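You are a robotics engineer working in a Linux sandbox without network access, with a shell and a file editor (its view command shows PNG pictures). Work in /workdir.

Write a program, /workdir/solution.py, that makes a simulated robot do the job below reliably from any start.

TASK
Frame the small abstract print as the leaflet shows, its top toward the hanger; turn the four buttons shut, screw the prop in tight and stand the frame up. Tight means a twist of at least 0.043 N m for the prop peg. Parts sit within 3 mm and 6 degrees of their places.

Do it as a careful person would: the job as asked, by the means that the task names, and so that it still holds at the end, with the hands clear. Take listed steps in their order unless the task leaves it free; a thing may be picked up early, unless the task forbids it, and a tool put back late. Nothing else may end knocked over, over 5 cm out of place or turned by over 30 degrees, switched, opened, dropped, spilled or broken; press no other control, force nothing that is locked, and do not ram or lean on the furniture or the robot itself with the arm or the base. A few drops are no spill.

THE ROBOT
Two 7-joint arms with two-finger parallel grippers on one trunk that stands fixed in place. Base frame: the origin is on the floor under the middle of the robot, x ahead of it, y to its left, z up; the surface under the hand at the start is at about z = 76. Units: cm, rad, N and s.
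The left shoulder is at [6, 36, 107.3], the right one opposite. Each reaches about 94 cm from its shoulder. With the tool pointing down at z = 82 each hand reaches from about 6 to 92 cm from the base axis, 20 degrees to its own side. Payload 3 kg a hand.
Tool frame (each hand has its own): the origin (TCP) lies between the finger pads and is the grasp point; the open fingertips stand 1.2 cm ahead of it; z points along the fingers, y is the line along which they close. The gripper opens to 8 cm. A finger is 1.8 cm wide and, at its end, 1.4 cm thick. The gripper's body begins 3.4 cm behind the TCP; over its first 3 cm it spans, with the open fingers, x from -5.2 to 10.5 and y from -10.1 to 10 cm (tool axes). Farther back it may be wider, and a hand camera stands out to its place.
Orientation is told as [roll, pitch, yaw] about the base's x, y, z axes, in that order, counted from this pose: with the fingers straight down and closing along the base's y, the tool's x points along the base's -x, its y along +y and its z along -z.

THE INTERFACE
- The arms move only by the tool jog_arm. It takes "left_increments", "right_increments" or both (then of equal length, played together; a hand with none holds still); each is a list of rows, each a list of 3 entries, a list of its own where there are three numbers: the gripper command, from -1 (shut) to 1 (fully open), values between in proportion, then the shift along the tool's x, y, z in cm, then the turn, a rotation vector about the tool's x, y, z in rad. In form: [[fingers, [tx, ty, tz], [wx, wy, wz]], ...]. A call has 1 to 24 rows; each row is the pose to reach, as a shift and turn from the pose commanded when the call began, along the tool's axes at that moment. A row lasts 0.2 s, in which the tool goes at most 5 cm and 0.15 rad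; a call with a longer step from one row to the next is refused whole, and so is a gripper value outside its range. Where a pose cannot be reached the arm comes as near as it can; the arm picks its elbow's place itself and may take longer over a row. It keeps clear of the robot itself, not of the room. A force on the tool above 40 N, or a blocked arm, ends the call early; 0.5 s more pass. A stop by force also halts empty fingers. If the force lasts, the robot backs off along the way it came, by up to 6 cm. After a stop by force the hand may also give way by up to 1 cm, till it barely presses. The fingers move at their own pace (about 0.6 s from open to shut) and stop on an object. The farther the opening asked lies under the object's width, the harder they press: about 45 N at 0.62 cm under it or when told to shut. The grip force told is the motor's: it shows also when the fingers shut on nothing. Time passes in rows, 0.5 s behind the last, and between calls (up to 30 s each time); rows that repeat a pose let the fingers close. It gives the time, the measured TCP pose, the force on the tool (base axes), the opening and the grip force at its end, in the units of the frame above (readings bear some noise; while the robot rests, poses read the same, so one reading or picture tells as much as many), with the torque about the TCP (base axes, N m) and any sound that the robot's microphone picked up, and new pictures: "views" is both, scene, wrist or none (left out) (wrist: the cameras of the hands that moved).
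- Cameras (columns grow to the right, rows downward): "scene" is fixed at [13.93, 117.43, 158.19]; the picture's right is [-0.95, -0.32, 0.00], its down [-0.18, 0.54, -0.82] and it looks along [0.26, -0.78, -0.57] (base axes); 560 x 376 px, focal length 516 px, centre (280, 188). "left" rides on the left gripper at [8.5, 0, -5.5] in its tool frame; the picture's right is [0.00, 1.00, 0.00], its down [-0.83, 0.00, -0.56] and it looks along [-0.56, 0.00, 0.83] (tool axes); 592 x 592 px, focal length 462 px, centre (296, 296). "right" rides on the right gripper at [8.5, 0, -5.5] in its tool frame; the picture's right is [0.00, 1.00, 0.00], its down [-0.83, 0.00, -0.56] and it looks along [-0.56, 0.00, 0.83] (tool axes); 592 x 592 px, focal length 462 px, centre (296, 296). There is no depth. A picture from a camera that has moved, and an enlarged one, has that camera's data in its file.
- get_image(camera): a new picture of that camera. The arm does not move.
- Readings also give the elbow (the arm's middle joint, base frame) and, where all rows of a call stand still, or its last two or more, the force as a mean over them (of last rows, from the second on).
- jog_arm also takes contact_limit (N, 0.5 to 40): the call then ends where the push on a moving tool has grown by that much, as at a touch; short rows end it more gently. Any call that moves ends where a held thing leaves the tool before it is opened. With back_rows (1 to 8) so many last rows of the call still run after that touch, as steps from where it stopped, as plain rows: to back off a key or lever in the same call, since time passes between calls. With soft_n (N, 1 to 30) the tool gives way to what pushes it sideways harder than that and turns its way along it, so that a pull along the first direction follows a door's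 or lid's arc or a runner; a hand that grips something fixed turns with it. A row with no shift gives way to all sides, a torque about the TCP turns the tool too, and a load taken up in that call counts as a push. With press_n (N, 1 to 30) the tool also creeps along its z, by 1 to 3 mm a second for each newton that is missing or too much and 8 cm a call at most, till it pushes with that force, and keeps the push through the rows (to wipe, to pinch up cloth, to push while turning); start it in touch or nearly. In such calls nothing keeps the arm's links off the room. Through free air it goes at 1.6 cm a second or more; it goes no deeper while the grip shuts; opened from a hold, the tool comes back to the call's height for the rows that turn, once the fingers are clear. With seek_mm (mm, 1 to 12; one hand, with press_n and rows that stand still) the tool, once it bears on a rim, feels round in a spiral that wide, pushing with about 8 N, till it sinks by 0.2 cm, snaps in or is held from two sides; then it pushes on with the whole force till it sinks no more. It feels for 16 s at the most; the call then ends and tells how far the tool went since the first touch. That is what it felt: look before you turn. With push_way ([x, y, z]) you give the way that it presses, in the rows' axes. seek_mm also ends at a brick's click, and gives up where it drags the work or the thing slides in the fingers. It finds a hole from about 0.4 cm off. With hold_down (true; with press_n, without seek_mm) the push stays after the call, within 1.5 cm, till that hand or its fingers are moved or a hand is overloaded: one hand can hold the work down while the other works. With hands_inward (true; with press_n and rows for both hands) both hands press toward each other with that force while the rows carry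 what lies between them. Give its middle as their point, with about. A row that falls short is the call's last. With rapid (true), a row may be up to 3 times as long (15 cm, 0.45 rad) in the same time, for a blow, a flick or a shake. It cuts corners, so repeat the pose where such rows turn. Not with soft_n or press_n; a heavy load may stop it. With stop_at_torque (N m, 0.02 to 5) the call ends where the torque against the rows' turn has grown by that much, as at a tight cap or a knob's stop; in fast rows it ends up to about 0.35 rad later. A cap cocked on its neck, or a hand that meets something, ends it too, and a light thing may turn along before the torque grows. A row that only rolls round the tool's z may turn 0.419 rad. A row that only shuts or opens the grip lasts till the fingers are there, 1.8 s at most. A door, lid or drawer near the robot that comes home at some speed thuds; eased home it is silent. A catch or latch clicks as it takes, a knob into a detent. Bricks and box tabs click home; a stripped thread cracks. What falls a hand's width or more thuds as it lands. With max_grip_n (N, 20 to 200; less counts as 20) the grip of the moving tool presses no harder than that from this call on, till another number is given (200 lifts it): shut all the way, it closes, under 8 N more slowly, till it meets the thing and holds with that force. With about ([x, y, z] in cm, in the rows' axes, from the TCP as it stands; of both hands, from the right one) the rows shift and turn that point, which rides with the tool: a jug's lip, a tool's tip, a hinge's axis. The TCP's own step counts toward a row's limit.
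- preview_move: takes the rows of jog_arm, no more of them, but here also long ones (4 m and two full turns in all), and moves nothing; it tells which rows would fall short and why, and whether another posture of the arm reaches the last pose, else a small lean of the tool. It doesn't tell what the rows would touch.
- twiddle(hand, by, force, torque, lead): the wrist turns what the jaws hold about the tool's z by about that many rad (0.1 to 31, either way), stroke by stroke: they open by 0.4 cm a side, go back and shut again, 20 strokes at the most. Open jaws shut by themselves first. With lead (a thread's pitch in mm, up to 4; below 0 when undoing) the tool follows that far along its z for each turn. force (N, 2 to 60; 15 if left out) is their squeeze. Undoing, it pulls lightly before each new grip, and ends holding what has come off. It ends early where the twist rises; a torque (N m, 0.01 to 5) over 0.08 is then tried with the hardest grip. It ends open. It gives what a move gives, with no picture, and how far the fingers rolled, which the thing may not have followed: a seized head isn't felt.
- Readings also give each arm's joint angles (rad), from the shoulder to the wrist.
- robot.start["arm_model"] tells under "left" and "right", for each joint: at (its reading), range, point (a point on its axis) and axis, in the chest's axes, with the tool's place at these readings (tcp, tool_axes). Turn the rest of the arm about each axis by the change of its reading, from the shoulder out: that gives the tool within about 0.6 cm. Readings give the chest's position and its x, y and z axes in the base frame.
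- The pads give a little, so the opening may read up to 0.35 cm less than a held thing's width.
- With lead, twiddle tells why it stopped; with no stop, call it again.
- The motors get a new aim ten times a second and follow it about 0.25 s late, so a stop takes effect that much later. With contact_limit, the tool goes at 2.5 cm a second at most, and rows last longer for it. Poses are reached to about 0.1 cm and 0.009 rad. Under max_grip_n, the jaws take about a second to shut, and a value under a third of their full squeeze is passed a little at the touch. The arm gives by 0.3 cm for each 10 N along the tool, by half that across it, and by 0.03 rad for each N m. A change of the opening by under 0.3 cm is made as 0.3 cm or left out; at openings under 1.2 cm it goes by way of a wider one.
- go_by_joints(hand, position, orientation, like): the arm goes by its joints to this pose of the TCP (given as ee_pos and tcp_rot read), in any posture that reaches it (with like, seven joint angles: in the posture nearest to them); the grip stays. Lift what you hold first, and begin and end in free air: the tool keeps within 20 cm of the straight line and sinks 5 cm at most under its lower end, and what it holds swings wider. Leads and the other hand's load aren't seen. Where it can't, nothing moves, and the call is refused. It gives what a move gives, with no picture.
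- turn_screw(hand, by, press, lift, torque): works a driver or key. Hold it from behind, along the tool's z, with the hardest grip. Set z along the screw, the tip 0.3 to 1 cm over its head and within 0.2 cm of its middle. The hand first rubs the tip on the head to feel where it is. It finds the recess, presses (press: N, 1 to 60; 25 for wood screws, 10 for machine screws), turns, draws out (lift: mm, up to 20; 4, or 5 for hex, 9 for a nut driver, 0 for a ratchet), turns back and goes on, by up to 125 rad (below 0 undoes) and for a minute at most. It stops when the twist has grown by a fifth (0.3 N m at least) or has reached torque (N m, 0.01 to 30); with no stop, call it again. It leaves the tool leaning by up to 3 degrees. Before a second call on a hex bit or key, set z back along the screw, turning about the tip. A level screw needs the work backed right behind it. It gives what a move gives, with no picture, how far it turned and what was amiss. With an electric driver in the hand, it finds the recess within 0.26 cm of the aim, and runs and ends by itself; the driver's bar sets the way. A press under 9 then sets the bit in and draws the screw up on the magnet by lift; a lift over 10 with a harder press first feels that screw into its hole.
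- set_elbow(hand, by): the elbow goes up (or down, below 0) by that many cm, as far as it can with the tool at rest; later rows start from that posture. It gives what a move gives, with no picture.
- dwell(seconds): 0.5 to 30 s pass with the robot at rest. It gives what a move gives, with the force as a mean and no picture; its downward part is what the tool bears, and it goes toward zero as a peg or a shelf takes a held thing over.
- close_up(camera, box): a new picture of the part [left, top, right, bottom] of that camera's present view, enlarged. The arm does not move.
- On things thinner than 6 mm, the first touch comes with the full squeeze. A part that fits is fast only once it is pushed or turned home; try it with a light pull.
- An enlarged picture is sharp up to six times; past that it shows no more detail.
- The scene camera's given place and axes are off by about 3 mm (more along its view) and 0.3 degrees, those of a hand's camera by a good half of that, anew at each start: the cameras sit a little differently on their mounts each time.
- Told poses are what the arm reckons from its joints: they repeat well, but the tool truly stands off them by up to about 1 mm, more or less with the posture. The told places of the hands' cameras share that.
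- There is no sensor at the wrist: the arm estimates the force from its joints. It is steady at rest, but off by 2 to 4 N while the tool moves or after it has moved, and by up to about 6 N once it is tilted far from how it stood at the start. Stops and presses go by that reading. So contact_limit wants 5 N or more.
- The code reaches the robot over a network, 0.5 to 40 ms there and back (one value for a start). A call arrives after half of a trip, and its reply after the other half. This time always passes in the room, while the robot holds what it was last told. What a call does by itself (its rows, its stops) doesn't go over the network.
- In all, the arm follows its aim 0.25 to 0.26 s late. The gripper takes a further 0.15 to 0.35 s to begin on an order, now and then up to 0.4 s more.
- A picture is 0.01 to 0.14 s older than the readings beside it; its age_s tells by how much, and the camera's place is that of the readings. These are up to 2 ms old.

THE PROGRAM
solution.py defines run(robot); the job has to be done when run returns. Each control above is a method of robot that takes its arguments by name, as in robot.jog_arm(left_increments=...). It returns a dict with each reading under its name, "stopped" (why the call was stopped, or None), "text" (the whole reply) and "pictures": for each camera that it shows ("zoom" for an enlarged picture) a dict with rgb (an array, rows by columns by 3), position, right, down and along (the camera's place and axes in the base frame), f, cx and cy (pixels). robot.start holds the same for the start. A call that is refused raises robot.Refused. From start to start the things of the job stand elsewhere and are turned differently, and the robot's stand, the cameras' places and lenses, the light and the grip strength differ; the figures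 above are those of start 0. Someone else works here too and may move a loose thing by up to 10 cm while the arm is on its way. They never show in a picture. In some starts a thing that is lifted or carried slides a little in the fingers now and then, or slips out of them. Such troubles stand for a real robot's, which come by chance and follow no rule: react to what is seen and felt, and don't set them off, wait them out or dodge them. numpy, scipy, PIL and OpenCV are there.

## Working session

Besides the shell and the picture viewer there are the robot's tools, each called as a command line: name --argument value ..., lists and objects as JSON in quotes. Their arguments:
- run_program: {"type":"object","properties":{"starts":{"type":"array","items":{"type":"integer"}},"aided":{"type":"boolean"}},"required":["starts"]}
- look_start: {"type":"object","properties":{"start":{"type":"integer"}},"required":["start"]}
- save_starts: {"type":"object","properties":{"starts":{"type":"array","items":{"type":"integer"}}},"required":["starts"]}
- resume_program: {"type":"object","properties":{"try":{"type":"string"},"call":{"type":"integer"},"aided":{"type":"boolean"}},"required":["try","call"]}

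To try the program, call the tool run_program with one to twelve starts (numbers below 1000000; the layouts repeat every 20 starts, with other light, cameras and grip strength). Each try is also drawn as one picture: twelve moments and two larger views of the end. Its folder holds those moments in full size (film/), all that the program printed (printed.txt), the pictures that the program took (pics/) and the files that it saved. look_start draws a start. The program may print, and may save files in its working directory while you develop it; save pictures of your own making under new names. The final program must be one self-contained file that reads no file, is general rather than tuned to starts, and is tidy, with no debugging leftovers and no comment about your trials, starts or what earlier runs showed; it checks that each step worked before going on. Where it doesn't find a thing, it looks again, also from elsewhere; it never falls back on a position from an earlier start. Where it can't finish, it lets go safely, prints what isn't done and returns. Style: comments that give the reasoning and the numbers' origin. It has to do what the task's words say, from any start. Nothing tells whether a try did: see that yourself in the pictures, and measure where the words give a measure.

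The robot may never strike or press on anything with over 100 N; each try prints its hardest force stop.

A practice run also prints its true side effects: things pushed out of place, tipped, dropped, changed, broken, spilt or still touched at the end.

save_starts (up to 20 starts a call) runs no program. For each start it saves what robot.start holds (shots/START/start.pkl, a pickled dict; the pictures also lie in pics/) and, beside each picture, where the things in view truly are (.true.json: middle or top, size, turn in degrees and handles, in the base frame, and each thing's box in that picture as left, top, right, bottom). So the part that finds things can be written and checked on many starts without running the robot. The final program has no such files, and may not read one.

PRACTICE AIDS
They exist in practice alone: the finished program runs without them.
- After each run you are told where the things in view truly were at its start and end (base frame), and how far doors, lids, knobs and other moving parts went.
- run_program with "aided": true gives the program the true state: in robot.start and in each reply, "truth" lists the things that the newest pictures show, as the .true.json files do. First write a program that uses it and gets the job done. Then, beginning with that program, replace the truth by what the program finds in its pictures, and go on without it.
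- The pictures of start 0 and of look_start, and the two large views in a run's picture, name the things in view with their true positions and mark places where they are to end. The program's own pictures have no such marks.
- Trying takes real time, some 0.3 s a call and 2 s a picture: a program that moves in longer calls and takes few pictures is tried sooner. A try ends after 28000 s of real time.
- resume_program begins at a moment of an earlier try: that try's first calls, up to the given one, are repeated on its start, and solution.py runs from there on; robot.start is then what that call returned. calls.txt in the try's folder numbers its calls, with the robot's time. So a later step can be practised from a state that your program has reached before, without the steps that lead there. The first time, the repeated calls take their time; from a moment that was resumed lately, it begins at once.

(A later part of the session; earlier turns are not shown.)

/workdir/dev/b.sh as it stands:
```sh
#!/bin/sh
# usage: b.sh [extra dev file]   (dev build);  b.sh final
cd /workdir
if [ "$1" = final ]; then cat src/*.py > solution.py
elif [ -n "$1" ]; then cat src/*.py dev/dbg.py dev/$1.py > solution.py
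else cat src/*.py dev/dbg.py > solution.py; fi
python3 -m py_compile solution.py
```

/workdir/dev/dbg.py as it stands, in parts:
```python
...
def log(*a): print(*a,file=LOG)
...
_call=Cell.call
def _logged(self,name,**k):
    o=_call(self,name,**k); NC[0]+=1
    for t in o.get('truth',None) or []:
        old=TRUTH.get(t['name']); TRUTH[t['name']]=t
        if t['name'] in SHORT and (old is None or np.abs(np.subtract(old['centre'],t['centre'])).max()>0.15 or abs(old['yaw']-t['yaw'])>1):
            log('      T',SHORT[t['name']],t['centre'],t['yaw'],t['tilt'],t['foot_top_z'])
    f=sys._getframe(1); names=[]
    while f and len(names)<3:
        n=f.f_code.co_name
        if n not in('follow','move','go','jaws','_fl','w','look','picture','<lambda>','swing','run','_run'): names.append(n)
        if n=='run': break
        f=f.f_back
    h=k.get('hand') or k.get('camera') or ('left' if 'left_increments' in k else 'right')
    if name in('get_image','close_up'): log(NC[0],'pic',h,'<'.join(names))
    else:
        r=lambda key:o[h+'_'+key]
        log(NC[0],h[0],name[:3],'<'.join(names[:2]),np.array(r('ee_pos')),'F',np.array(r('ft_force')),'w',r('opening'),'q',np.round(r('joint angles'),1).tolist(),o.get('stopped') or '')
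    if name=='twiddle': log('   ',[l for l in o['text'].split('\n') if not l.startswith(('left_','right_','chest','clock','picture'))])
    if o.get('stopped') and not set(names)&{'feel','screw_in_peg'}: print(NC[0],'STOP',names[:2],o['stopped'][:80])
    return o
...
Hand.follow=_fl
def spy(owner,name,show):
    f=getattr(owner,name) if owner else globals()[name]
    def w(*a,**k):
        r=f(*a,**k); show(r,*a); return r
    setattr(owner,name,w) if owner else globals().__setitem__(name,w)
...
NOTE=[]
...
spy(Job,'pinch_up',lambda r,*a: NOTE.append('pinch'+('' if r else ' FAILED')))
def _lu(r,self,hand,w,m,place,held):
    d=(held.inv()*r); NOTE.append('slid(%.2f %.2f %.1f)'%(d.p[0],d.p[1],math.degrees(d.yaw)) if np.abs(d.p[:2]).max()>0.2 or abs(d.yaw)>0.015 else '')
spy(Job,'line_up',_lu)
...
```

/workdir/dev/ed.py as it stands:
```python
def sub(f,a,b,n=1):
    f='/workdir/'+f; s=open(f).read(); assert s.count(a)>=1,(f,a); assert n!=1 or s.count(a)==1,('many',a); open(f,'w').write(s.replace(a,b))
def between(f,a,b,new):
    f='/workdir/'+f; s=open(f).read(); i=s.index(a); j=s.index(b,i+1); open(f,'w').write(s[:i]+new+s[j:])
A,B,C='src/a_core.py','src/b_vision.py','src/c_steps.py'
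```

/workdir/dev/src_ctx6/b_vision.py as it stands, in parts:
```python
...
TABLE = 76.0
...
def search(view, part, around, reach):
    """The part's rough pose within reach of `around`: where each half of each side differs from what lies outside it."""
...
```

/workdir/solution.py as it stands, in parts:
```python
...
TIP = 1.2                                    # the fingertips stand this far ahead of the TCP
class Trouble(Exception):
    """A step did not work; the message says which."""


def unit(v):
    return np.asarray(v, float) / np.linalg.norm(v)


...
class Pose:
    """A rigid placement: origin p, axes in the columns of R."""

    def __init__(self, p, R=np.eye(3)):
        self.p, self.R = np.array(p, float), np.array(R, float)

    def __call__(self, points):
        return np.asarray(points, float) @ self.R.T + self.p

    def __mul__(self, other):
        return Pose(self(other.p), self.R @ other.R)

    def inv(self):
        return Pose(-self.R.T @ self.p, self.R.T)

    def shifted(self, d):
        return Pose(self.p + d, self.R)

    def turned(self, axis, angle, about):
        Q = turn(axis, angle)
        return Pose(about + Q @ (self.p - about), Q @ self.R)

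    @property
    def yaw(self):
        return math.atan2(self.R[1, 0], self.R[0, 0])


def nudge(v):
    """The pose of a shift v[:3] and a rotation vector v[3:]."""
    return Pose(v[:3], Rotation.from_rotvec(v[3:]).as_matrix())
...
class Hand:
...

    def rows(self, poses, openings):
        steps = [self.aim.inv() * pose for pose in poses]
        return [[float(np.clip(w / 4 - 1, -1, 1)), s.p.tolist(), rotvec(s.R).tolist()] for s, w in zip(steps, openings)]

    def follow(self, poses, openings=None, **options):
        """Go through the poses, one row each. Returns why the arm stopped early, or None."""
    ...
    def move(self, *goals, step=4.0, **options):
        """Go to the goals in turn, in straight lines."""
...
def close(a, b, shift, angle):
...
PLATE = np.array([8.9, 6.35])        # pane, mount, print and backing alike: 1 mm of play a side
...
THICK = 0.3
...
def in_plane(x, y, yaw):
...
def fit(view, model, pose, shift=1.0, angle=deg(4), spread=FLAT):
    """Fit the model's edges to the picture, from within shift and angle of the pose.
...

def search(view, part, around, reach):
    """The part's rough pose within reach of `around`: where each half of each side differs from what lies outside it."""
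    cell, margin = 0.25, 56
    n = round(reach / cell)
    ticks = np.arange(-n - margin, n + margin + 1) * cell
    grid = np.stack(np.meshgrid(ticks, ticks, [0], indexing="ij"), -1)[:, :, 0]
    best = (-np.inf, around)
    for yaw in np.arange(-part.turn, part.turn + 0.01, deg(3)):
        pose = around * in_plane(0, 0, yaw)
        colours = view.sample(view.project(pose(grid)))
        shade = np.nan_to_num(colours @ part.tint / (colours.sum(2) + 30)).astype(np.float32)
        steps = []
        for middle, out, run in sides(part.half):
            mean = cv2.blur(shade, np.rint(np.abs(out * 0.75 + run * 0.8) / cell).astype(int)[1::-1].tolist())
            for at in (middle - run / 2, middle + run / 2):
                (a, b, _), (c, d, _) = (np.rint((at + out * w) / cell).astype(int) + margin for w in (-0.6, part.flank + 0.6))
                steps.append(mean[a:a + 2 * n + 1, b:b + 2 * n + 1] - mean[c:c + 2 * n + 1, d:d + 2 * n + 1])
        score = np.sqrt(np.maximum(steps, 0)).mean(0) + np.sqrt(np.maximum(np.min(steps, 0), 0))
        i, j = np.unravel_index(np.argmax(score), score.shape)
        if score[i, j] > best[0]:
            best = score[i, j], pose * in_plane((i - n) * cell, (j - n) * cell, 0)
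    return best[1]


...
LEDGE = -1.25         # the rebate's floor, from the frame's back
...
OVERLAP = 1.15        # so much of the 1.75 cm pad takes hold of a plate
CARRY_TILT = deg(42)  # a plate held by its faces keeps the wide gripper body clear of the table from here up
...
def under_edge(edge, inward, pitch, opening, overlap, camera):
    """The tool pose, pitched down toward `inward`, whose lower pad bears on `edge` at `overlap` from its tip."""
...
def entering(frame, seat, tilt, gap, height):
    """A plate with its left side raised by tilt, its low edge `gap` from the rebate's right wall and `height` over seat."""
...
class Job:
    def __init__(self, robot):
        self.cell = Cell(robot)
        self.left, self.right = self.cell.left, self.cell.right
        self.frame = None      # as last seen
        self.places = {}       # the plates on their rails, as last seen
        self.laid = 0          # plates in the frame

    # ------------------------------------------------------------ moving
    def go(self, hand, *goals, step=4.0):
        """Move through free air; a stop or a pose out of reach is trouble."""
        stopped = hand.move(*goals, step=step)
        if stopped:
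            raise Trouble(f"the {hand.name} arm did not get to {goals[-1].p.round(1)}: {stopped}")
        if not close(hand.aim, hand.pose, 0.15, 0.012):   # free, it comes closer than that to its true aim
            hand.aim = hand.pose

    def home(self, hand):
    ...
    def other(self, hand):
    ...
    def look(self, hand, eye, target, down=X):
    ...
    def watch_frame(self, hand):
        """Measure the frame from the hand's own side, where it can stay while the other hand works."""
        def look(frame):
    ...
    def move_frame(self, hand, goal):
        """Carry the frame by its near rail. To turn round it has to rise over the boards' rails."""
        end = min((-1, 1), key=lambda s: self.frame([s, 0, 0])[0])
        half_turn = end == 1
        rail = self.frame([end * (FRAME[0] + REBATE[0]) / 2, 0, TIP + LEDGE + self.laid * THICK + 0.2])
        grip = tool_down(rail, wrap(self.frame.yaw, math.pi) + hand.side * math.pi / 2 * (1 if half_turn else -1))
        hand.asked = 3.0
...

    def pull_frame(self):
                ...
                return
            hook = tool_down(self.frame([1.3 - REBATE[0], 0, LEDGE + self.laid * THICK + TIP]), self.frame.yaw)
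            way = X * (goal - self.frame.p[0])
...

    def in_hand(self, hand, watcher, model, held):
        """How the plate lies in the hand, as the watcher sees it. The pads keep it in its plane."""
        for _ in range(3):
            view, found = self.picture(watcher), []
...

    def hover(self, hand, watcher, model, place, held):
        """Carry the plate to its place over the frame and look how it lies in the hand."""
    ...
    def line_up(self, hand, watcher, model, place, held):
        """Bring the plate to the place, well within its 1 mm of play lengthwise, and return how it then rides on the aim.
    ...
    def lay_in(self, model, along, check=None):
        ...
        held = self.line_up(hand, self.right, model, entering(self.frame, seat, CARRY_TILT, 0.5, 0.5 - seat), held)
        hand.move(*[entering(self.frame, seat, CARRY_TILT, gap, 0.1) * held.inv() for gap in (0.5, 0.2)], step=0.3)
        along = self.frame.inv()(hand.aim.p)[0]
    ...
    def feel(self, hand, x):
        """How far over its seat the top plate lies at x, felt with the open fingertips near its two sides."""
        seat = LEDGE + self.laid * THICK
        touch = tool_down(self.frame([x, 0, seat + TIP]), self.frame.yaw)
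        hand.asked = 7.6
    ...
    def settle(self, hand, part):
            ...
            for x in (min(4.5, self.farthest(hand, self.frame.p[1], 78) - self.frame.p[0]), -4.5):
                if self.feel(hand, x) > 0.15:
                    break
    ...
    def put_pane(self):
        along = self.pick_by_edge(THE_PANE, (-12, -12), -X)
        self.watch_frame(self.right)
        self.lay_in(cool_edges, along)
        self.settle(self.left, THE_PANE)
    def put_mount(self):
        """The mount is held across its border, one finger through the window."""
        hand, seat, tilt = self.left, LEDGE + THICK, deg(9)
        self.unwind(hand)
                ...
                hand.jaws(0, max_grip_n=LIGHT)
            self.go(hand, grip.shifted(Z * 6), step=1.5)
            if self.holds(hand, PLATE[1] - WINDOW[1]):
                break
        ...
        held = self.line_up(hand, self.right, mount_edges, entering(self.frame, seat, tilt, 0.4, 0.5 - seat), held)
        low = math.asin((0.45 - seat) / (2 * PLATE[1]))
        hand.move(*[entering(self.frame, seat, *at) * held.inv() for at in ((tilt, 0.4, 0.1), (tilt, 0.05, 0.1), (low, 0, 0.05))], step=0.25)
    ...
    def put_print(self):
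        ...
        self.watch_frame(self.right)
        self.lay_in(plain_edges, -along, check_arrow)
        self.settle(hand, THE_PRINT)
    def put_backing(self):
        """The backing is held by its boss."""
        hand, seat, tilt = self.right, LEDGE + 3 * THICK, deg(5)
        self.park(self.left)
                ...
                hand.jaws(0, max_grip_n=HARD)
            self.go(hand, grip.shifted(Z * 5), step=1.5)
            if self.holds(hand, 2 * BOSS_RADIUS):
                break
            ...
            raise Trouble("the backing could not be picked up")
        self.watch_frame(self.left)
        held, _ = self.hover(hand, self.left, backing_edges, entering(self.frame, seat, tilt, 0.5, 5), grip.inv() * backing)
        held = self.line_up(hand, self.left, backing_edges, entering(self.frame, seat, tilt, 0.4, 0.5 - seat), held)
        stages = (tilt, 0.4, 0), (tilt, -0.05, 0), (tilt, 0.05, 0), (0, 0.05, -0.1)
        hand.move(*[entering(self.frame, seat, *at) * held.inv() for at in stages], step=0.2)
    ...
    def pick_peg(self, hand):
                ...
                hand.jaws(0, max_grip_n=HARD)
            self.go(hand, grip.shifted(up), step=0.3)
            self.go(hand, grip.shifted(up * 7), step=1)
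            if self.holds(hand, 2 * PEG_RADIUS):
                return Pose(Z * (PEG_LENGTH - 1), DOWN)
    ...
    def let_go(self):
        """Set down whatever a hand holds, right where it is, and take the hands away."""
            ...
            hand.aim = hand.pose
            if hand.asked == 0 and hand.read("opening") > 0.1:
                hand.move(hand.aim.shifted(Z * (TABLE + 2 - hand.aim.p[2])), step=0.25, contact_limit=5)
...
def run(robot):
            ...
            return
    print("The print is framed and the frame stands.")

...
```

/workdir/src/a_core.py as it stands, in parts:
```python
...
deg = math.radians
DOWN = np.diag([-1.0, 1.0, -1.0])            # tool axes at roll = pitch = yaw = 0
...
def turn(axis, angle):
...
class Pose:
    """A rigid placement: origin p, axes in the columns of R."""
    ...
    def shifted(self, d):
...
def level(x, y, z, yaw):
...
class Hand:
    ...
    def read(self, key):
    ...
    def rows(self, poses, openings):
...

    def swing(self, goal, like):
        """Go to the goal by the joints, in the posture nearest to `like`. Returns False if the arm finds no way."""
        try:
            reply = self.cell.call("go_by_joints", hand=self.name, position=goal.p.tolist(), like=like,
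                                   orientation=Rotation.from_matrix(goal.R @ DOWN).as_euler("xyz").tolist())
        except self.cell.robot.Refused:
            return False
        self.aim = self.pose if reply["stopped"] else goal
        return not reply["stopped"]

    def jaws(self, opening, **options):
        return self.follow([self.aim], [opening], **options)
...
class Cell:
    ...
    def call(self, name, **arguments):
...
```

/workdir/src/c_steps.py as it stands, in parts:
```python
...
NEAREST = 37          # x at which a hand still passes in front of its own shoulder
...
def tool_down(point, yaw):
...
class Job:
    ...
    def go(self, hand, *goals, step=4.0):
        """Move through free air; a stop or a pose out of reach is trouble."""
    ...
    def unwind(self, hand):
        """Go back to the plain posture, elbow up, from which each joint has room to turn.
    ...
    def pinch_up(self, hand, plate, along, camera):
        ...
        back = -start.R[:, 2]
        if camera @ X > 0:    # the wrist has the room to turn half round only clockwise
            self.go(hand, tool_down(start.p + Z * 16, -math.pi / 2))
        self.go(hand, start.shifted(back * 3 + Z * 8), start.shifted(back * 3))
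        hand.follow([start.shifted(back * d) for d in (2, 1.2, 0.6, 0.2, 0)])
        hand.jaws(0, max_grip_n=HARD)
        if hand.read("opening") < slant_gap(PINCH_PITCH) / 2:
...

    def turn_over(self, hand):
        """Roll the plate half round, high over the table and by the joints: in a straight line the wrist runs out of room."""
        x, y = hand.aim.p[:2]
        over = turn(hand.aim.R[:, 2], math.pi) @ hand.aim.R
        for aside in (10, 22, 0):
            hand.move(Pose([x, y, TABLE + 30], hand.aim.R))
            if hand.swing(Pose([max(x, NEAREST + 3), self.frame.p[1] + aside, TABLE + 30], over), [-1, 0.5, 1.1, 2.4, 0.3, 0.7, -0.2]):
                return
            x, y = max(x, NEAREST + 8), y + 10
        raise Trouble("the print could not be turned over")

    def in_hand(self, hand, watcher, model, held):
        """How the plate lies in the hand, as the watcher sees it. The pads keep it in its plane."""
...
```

```bash
cd /workdir; cat > /tmp/e4.py <<'E'
exec(open('/workdir/dev/ed.py').read())
between(C,'    def turn_over(self, hand):','    def in_hand(','''    def turn_over(self, hand):
        """Roll the plate half round. With the fingers pointing down the wrist has the room for that."""
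        x, y = hand.aim.p[:2]
        over = turn(hand.aim.R[:, 2], math.pi) @ hand.aim.R
        self.go(hand, tool_down([x, y, TABLE + 26], -math.pi / 2))
        self.unwind(hand)
        self.go(hand, Pose([max(x, NEAREST + 3), self.frame.p[1] + 10, TABLE + 30], over))

''')
sub(C,'''        if camera @ X > 0:    # the wrist has the room to turn half round only clockwise
            self.go(hand, tool_down(start.p + Z * 16, -math.pi / 2))
''','''        if camera @ X > 0:
            # The wrist has the room to turn half round only clockwise, and to turn back only with joint 5 near zero.
            self.go(hand, tool_down(start.p + Z * 18, -math.pi / 2))
            hand.swing(start.shifted(back * 3 + Z * 8), [-0.2, 0.7, 0.9, 2.6, 0, -0.1, -2.6])
''')
between(A,'    def swing(self, goal, like):','    def jaws(','''    def swing(self, goal, like):
        """Go to the goal by the joints, in the posture nearest to `like`."""
        try:
            reply = self.cell.call("go_by_joints", hand=self.name, position=goal.p.tolist(), like=like,
                                   orientation=Rotation.from_matrix(goal.R @ DOWN).as_euler("xyz").tolist())
            self.aim = self.pose if reply["stopped"] else goal
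        except self.cell.robot.Refused:
            pass    # nothing has moved, and the posture it has will serve

''')
sub('dev/dbg.py',"    o=_call(self,name,**k); NC[0]+=1\n","""    try: o=_call(self,name,**k)
    except Exception as e:
        log('   REFUSED',name,e); NOTE.append('REFUSED'); raise
    NC[0]+=1
    for l in o['text'].split('\\n'):
        if l.lower().startswith(('sound','heard')): log('   ',l); NOTE.append('[%d %s]'%(NC[0],l[:60]))
""")
E
python3 /tmp/e4.py; cat > dev/d33.py <<'E'


def run(robot):
    j=Job(robot); h=j.left; h.asked=3
    def Rp(pitch,s=1):
        z=-Y*math.cos(deg(pitch))-Z*math.sin(deg(pitch)); return np.array([X*s,np.cross(z,X*s),z]).T
    def pv(poses):
        t=robot.preview_move(left_increments=h.rows(poses,[0]*len(poses)))['text']
        return 'OK' if 'every row' in t else t[t.index('(row')+5:t.index(' at its') if ' at its' in t else 80].replace(' joint ','').replace(', ','')
    for x,y in ((29.8,1.3),(28,1),(30,8),(30,-7),(28,-12),(35,-14.7),(35,1),(35,8),(40,-16),(40,6)):
      try:
        j.unwind(h)
        p=np.array([x,y,79.3]); top=Pose(p+[0,1.6,10.5],Rp(57))
        j.go(h,tool_down(p+Z*18,-math.pi/2))
        h.swing(top,[-0.2,0.7,0.9,2.6,0,-0.1,-2.6])
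        j.go(h,top,Pose(p+Z*5,Rp(57)),Pose(p+[0,-2.1,7],Rp(42)),Pose(p+[0,-2.1,12],Rp(42)),step=1.5)
        q0=np.round(h.read('joint angles'),1)
        fy=y+14; fx=x+12; j.frame=level(fx,fy,78.2,0)
        j.turn_over(h)
        tail=[Pose([fx,fy+4.2,92],Rp(42,-1)),Pose([fx,fy+4.2,84],Rp(42,-1)),Pose([fx,fy+8,82],Rp(70,-1))]
        print(x,y,q0,np.round(h.read('joint angles'),1),pv(tail),NOTE)
      except Trouble as e: print(x,y,e)
E
dev/b.sh d33; grep -h -i -E "thud|click|crack" runs/0[0-3]*/printed.txt runs/0[0-3]*/log.txt 2>/dev/null | head -3 | cut -c1-300
```

```text
(no output)
```

resume_program --try "043_start52" --call 115

```text
start 52: the program ran to its end; ended at 442 s after 100 calls; force stops 0; side effects: none; picture: runs/050_start52/film.png
truly, at the start (base frame, cm): small photo frame middle [37.4, 17.0, 77.1], turned 89.0 degrees; small pane middle [32.2, 51.1, 78.7], turned -90.0 degrees; window mount middle [32.1, 35.1, 78.7], turned -90.0 degrees; small abstract print middle [31.0, -4.3, 78.7], turned -92.0 degrees; small backing board middle [30.4, -20.3, 79.2], turned 88.0 degrees; prop peg middle [43.5, -12.8, 80.7], turned -92.0 degrees; spray bottle middle [48.0, 55.0, 89.5], turned -80.0 degrees; lower left turn button middle [43.3, 9.7, 78.6], turned to 0.0 degrees (shut 0.0, open 180.0); pane board middle [32.1, 43.1, 77.3], turned -90.0 degrees; sand abstract print middle [65.6, -8.3, 76.0], its own corners [[51.5, 3.1, 76.0], [50.2, -17.9, 76.0], [79.8, -19.7, 76.0], [81.1, 1.3, 76.0]], 100% lying open; kitten print middle [65.9, -8.2, 76.1], its own corners [[51.6, 3.1, 76.1], [50.5, -17.9, 76.1], [80.1, -19.4, 76.1], [81.2, 1.5, 76.1]], 100% lying open; rust abstract print middle [66.1, -8.1, 76.1],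 its own corners [[51.7, 3.1, 76.1], [50.7, -17.9, 76.1], [80.4, -19.2, 76.1], [81.4, 1.8, 76.1]], 100% lying open; dry-wipe marker middle [52.6, 44.6, 76.9], turned -108.0 degrees; lower right turn button middle [41.5, 24.1, 78.6], turned to 0.0 degrees (shut 0.0, open 180.0); upper right turn button middle [31.0, 24.2, 78.6], turned to 0.0 degrees (shut 0.0, open 180.0); upper left turn button middle [32.8, 9.8, 78.6], turned to 0.0 degrees (shut 0.0, open 180.0)
truly, at the end (base frame, cm): small photo frame middle [44.2, 15.1, 77.1], turned 89.0 degrees; small pane middle [44.1, 15.0, 77.1], turned -91.0 degrees; window mount middle [44.2, 15.1, 77.4], turned -91.0 degrees; small abstract print middle [31.0, -4.3, 78.7], turned -92.0 degrees; small backing board middle [30.4, -20.3, 79.2], turned 88.0 degrees; prop peg middle [43.5, -12.8, 80.7], turned -92.0 degrees; upper right turn button middle [37.8, 22.4, 78.6], turned to 0.0 degrees (shut 0.0, open 180.0); lower right turn button middle [48.3, 22.3, 78.6], turned to 0.0 degrees (shut 0.0, open 180.0); pane board middle [32.1, 43.1, 77.3], turned -90.0 degrees; spray bottle middle [48.0, 55.0, 89.5], turned -80.0 degrees; dry-wipe marker middle [52.6, 44.6, 76.9], turned -108.0 degrees; upper left turn button middle [39.6, 8.0, 78.6], turned to 0.0 degrees (shut 0.0, open 180.0); marker cap middle [57.5, 43.0, 76.9], turned -108.0 degrees; lower left turn button middle [50.1, 7.8, 78.6], turned to 0.0 degrees (shut 0.0, open 180.0); framing leaflet middle [70.0, 21.8, 88.4], turned -90.0 degrees; tumbler middle [63.0, 46.0, 80.6], turned -90.0 degrees
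truly, parts that move: lower left turn button turns from 0 (shut) to 180 (open) degrees: 0 at the start, 0 to 0 on the way, 0 at the end; lower right turn button turns from 0 (shut) to 180 (open) degrees: 0 at the start, 0 to 0 on the way, 0 at the end; upper right turn button turns from 0 (shut) to 180 (open) degrees: 0 at the start, 0 to 0 on the way, 0 at the end; upper left turn button turns from 0 (shut) to 180 (open) degrees: 0 at the start, 0 to 0 on the way, 0 at the end; left table drawer slides from 0 (shut) to 340 (open) mm: 0 at the start, 0 to 0 on the way, 0 at the end; spray bottle trigger turns from 0 (shut) to 20 (open) degrees: -0 at the start, -0 to -0 on the way, -0 at the end
29.8 1.3 [-0.7  0.6  1.3  2.9 -0.4 -0.4 -2.3] [ 0.  -0.6 -0.1  2.7  0.9  1.2 -0.5] OK []
28 1 [-0.6  0.6  1.3  2.9 -0.3 -0.4 -2.4] [ 0.  -0.6 -0.1  2.8  0.9  1.2 -0.5] OK []
30 8 [ 2.1 -0.8 -1.5  3.   0.4 -0.3 -3.2] [-0.1 -0.5 -0.2  2.7  0.7  1.3 -0.6] OK ['REFUSED']
30 -7 [-0.3  0.6  1.2  2.7 -0.2 -0.4 -2.3] [ 0.1 -0.5  0.1  2.7  1.1  1.1 -0.4] OK ['REFUSED']
28 -12 [ 0.   0.6  1.   2.6 -0.2 -0.4 -2.1] [ 0.2 -0.5  0.2  2.7  1.2  1.  -0.4] OK ['REFUSED']
35 -14.7 [-0.   0.7  1.   2.4 -0.2 -0.3 -2.3] [ 0.2 -0.5  0.2  2.7  1.2  0.9 -0.4] OK ['REFUSED']
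35 1 [-0.7  0.7  1.3  2.8 -0.3 -0.3 -2.5] [ 0.  -0.6 -0.1  2.8  0.9  1.2 -0.5] OK ['REFUSED']
35 8 [-1.1  0.8  1.3  2.9 -0.7 -0.1 -2.3] [-0.  -0.5 -0.2  2.7  0.7  1.3 -0.6] OK ['REFUSED']
40 -16 [-0.1  0.8  1.   2.3 -0.2 -0.2 -2.4] [ 0.2 -0.4  0.3  2.7  1.2  0.9 -0.3] OK ['REFUSED']
40 6 [-1.   0.8  1.4  2.8 -0.3 -0.1 -2.6] [-0.  -0.5 -0.2  2.7  0.8  1.3 -0.5] OK ['REFUSED']
```

```bash
cd /workdir; cat > dev/t6.py <<'E'
import glob,re,numpy as np
for f in sorted(glob.glob('/workdir/runs/0*/log.txt')):
    ls=open(f).read().split('\n'); last={}; pend=[]
    for l in ls:
        m=re.match(r'\s+T (\w+) \[([-\d., ]+)\] ([-\d.]+)',l)
        if m:
            p=np.array(eval('['+m[2]+']')); n=m[1]
            if n in last and np.linalg.norm(p-last[n])>1.0 and abs(p[2]-last[n][2])<0.3: pend.append((n,(p-last[n]).round(1)))
            last[n]=p
        elif re.match(r'\d+ ',l):
            if pend and not re.search('move_frame|pull_frame|stand_up|tip_up|lay_in|line_up|hover|turn_over|set_upright|screw_in|turn_button',l): print(f.split('/')[-2],pend[:2],l[:50])
            pend=[]
E
python3 dev/t6.py | cut -c1-170 | tail -40
```

```text
033_start0 [('print', array([ 0.1, -1.2,  0. ]))] 63 l jog _f<trial [43.77 -1.38 79.76] F [-0.1  2.2
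033_start0 [('print', array([-0.1,  1.6,  0. ]))] 68 l jog _f<trial [43.9  -6.96 80.18] F [ 1.6 -4.3
033_start0 [('print', array([ 0. ,  1. , -0.1]))] 79 l jog _f<trial [43.89 -6.97 80.18] F [ 2.3 -2.9
033_start0 [('print', array([-0.2,  1.2,  0. ]))] 114 l jog _f<trial [43.85 -6.91 80.17] F [-0.3 -1.
033_start0 [('print', array([ 0.2, -2.1,  0. ]))] 149 l jog _f<trial [43.88 -2.01 79.79] F [ 0.7 -0.
033_start0 [('print', array([-0.2,  2. ,  0. ]))] 154 l jog _f<trial [43.94 -6.94 80.18] F [ 2.2 -3.
033_start0 [('print', array([ 0.2, -1.4,  0. ]))] 160 l jog _f<trial [44.05 -1.5  79.92] F [ 3.3  1.
033_start0 [('print', array([-0.3,  1.6,  0. ]))] 165 l jog _f<trial [43.96 -6.91 80.17] F [ 1.8 -5.
033_start0 [('print', array([ 0.1, -1.3,  0. ]))] 171 l jog _f<trial [43.9  -1.71 79.91] F [ 4.3 -0.
033_start0 [('print', array([-0.1,  1.7,  0. ]))] 176 l jog _f<trial [43.97 -6.96 80.16] F [ 2.  -3.
033_start0 [('print', array([ 0. , -1.2,  0. ]))] 182 l jog _f<trial [43.87 -1.74 79.77] F [ 1.   0.
033_start0 [('print', array([-0.1,  1.8,  0. ]))] 187 l jog _f<trial [43.9  -6.87 80.19] F [ 2.7 -2.
033_start0 [('print', array([ 0.2, -1.5,  0. ]))] 193 l jog _f<trial [44.02 -2.09 79.95] F [ 1.5 -0.
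033_start0 [('print', array([-0.3,  2.2,  0. ]))] 198 l jog _f<trial [43.97 -6.89 80.19] F [ 2.9 -2.
033_start0 [('print', array([ 0. , -1.9, -0.1]))] 233 l jog _f<trial [43.94 -1.8  79.92] F [ 2.2 -1.
033_start0 [('print', array([0.1, 1.8, 0. ]))] 238 l jog _f<trial [43.94 -7.04 80.16] F [ 1.8 -3.
034_start4 [('print', array([ 0.8, 38. ,  0. ]))] 129 l jog put_print [36.99 22.72 99.02] F [-0.2 -2
035_start17 [('print', array([ 6.4, 35.8,  0. ]))] 127 l jog put_print [36.99 23.21 98.97] F [-2.3  0
035_start17 [('peg', array([-2.6,  0. , -0.2]))] 264 l jog let_go [49.95  0.21 84.63] F [-0.1 -1.6 
035_start2 [('print', array([-0.1, 38.4,  0. ]))] 126 l jog put_print [51.59 37.07 99.04] F [-0.9 -0
035_start4 [('print', array([ 0.8, 38. ,  0. ]))] 127 l jog put_print [37.02 22.71 99.04] F [-1.3 -3
035_start4 [('peg', array([-2.7, -0.2, -0.3]))] 265 l jog let_go [52.55  0.37 84.86] F [0.1 0.  0.
035_start9 [('print', array([ 0. , 37.6, -0.1]))] 128 l jog put_print [64.58 27.34 98.98] F [-0.1 -0
036_start1 [('print', array([ 1.4, 37.7,  0.1]))] 128 l jog put_print [36.96 27.24 99.07] F [-0.4 -0
036_start17 [('print', array([ 6.3, 35.7,  0. ]))] 127 l jog put_print [37.   23.1  98.97] F [-1.2 -1
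036_start3 [('print', array([ 0.1, 38.2,  0. ]))] 127 l jog put_print [56.09 23.69 99.02] F [ 3.4 -0
036_start4 [('print', array([ 0.9, 38.1,  0. ]))] 127 l jog put_print [36.99 22.72 99.04] F [-1.1 -4
036_start5 [('print', array([ 0.1, 35.4,  0. ]))] 124 l jog put_print [44.9  41.32 99.02] F [-0.1 -0
036_start9 [('print', array([ 0. , 37.6,  0. ]))] 128 l jog put_print [64.82 27.22 99.01] F [-1.4  0
037_start10 [('print', array([ 0., -2.,  0.]))] 120 l jog pinch_up<pick_by_edge [ 49.34 -13.92  79
037_start10 [('print', array([ 0. , 40.7,  0. ]))] 141 l jog put_print [49.37 22.74 99.02] F [-0.4 -0
037_start11 [('print', array([ 0. , 38.9,  0. ]))] 124 l jog put_print [40.38 20.67 99.  ] F [ 0.6 -1
037_start6 [('print', array([ 0. , 38.2,  0. ]))] 124 l jog put_print [45.55 38.1  99.06] F [ 0.  -1
037_start7 [('print', array([-0.1, 36.7,  0. ]))] 126 l jog put_print [44.69 26.99 99.04] F [-0.2 -3
037_start8 [('print', array([ 0. , 39.9,  0. ]))] 127 l jog put_print [39.73 24.61 98.94] F [-1.4 -0
037_start9 [('print', array([-0.2, 37.5,  0.1]))] 126 l jog put_print [64.66 27.2  99.01] F [ 0.5 -0
039_start20 [('print', array([-0.1, 38.6,  0. ]))] 124 l jog put_print [44.68 35.05 98.97] F [ 0.6  1
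039_start33 [('print', array([ 6.8, 40.7, -0.1]))] 128 l jog put_print [37.08 31.58 99.02] F [-2.8  0
039_start36 [('print', array([-0.4, 36.9, -0.1]))] 124 l jog put_print [44.53 40.42 98.78] F [-1.  -3
040_start38 [('print', array([ 0. , -1.7, -0.1]))] 123 l jog pinch_up<pick_by_edge [39.75 -5.86 79.75
```

```bash
cd /workdir; cat > /tmp/e5.py <<'E'
exec(open('/workdir/dev/ed.py').read())
sub(A,'''    """A step did not work; the message says which."""
''','''    """A step did not work; the message says which."""


class Lost(Trouble):
    """The thing in the hand has slipped out of it."""
''')
sub(C,'''        stopped = hand.move(*goals, step=step)
        if stopped:
''','''        loaded = hand.loaded
        stopped = hand.move(*goals, step=step)
        if loaded and not hand.loaded:
            raise Lost(f"a part slipped out of the {hand.name} hand")
        if stopped:
''')
sub(A,'''    def rows(self, poses, openings):''','''    @property
    def loaded(self):
        """Told to shut, the fingers are still apart. The thinnest part reads 0.2 between the pads."""
        return self.asked == 0 and self.read("opening") > 0.1

    def rows(self, poses, openings):''')
between(C,'    def hover(self, hand, watcher','        hand.move(*[entering(self.frame, seat, CARRY_TILT, gap, 0.1)','''    def line_up(self, hand, model, place, held):
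        """Bring the plate to the place, well within its 1 mm of play lengthwise.

        The arm sticks on tiny moves, so it corrects by coming anew from above; and the plate may slide between
        the pads at any time, so each round ends with a look. Returns how the plate rides on the aim, and that look.
        """
        bias = in_plane(0, 0, 0)
        for _ in range(6):
            aim = place * bias * held.inv()
            self.go(hand, aim.shifted(Z * 1.5), aim, aim, step=1)
            lag = place.inv() * hand.pose * held
            bias = in_plane(-0.6 * lag.p[0], 0, -0.6 * lag.yaw) * bias
            held, view = self.in_hand(hand, model, held)
            miss = place.inv() * hand.pose * held
            if abs(miss.p[0]) < 0.045 and abs(miss.yaw) < deg(0.35) and np.linalg.norm(miss.p[1:]) < 0.25:
                break
        return hand.aim.inv() * place * Pose([0, *miss.p[1:]]), view

    def offer_up(self, hand, model, tilt, held, check=None):
        """Carry the tilted plate to 5 mm over the frame's back, under the other hand's eye. Returns how it rides on the aim."""
        start = hand.aim
        for _ in range(3):
            self.watch_frame(self.other(hand))
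            high = entering(self.frame, self.seat, tilt, 0.5, 6) * held.inv()
            between = Pose([max(start.p[0], NEAREST), high.p[1], max(high.p[2], start.p[2])], high.R)
            self.go(hand, between, high)
            held, view = self.in_hand(hand, model, held)
            if check:
                check(view, hand.pose * held)
            if still_there(view, self.frame):
                riding, view = self.line_up(hand, model, entering(self.frame, self.seat, tilt, 0.45, 0.5 - self.seat), held)
                if still_there(view, self.frame):
                    return riding
            self.go(hand, high, between, start)
        raise Trouble("the frame does not stay in its place")

    def lay_in(self, model, along, check=None):
        """Set the pinched plate's low edge in the rebate, let it down on the lower finger, and draw that out."""
        hand, seat, tilted = self.left, self.seat, Pose([0, 0, 0], turn(X, CARRY_TILT))
        held = under_edge(tilted([along, PLATE[1], -THICK]), -Y, CARRY_TILT, THICK, OVERLAP, -X).inv() * tilted
        held = self.offer_up(hand, model, CARRY_TILT, held, check)
        inward = -self.frame.R[:, 1]
''')
sub(C,"for gap in (0.5, 0.2)], step=0.3)","for gap in (0.45, 0.2)], step=0.3)")
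sub(C,'''    def in_hand(self, hand, watcher, model, held):
        """How the plate lies in the hand, as the watcher sees it. The pads keep it in its plane."""
''','''    def in_hand(self, hand, model, held):
        """How the plate lies in the hand, as the other hand sees it. The pads keep it in its plane."""
        watcher = self.other(hand)
''')
sub(C,'''        self.watch_frame(self.right)
        self.lay_in(cool_edges, along)''','''        self.lay_in(cool_edges, along)''')
sub(C,'''        self.watch_frame(self.right)
        self.lay_in(plain_edges, -along, check_arrow)''','''        self.lay_in(plain_edges, -along, check_arrow)''')
between(C,'''        self.watch_frame(self.right)
        held, _ = self.hover(hand, self.right, mount_edges''','        low = math.asin','''        held = self.offer_up(hand, mount_edges, tilt, grip.inv() * mount)
''')
between(C,'''        self.watch_frame(self.left)
        held, _ = self.hover(hand, self.left, backing_edges''','        stages = (tilt, 0.4, 0)','''        held = self.offer_up(hand, backing_edges, tilt, grip.inv() * backing)
''')
sub(C,"hand, seat, tilt = self.left, LEDGE + THICK, deg(9)","hand, seat, tilt = self.left, self.seat, deg(9)")
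sub(C,"hand, seat, tilt = self.right, LEDGE + 3 * THICK, deg(5)","hand, seat, tilt = self.right, self.seat, deg(5)")
sub(C,'''    # ------------------------------------------------------------ moving
''','''    @property
    def seat(self):
        """The height, from the frame's back, on which the next plate comes to lie."""
        return LEDGE + self.laid * THICK

    # ------------------------------------------------------------ moving
''')
sub(C,"TIP + LEDGE + self.laid * THICK + 0.2","self.seat + 0.2 + TIP")
sub(C,"LEDGE + self.laid * THICK + TIP]","self.seat + TIP]")
sub(C,"        seat = LEDGE + self.laid * THICK\n        touch","        seat = self.seat\n        touch")
sub(C,"self.feel(hand, x) > 0.15","self.feel(hand, x) > 0.18")
sub(C,"            self.go(hand, grip.shifted(Z * 6), step=1.5)\n","            hand.move(grip.shifted(Z * 6), step=1.5)\n")
sub(C,"            self.go(hand, grip.shifted(Z * 5), step=1.5)\n","            hand.move(grip.shifted(Z * 5), step=1.5)\n")
sub(C,"""            self.go(hand, grip.shifted(up), step=0.3)
            self.go(hand, grip.shifted(up * 7), step=1)
""","""            hand.follow([grip.shifted(up * d) for d in (0.25, 0.5, 0.75, 1, 2, 3, 4, 5, 6, 7)])
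""")
sub(C,'if hand.asked == 0 and hand.read("opening") > 0.1:','if hand.loaded:')
sub(B,'''def search(view, part''','''def still_there(view, frame):
    """Whether a piece of an end and of a long side of the frame, half hidden under a hand, show where they should."""
    pose, hits = fit(view, full_frame_edges, frame, 0)
    return hits.reshape(2, 2).max(1).min() > 0.2 and close(pose, frame, 0.2, deg(1.5))


def search(view, part''')
between(C,'def run(robot):','    print("The print is framed','''def run(robot):
    job = Job(robot)
    steps = [("finding the parts", job.survey), ("laying the frame ready", job.place_frame), ("the pane", job.put_pane),
             ("the window mount", job.put_mount), ("the print", job.put_print), ("the backing", job.put_backing),
             ("the buttons", job.turn_buttons), ("the peg", job.screw_in_peg), ("standing the frame up", job.stand_up)]
    slips = 0
    while steps:
        try:
            steps[0][1]()
            steps.pop(0)
        except (Trouble, robot.Refused) as trouble:
            job.let_go()
            slips += 1
            # After a slip the step begins anew, by looking for its part.
            if not isinstance(trouble, Lost) or slips > 3:
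                print(f"Stopped: {trouble}. Not done: {', '.join(name for name, _ in steps)}.")
                return
''')
sub('dev/dbg.py','''def _lu(r,self,hand,w,m,place,held):
    d=(held.inv()*r);''','''def _st(r,view,frame):
    p,h=_fit(view,full_frame_edges,frame,0); d=frame.inv()*p; log('    still',r,h,d.p,'%.2f'%math.degrees(d.yaw))
    if not r: NOTE.append('MOVED')
spy(None,'still_there',_st)
def _lu(r,self,hand,m,place,held):
    d=(held.inv()*r[0]);''')
sub('dev/dbg.py',"def spy(owner","_fit=fit\ndef spy(owner")
sub('dev/dbg.py',"""    for l in o['text'].split('\\n'):
        if l.lower().startswith(('sound','heard')): log('   ',l); NOTE.append('[%d %s]'%(NC[0],l[:60]))
""","""    for l in o['text'].split('\\n'):
        if any(w in l.lower() for w in ('sound','heard','thud','click','crack')): log('   ',l); NOTE.append('[%d %s]'%(NC[0],l[:60]))
""")
E
python3 /tmp/e5.py; dev/b.sh; python3 -m pyflakes solution.py 2>&1 | head
```

```text
python3.13: No module named pyflakes
```

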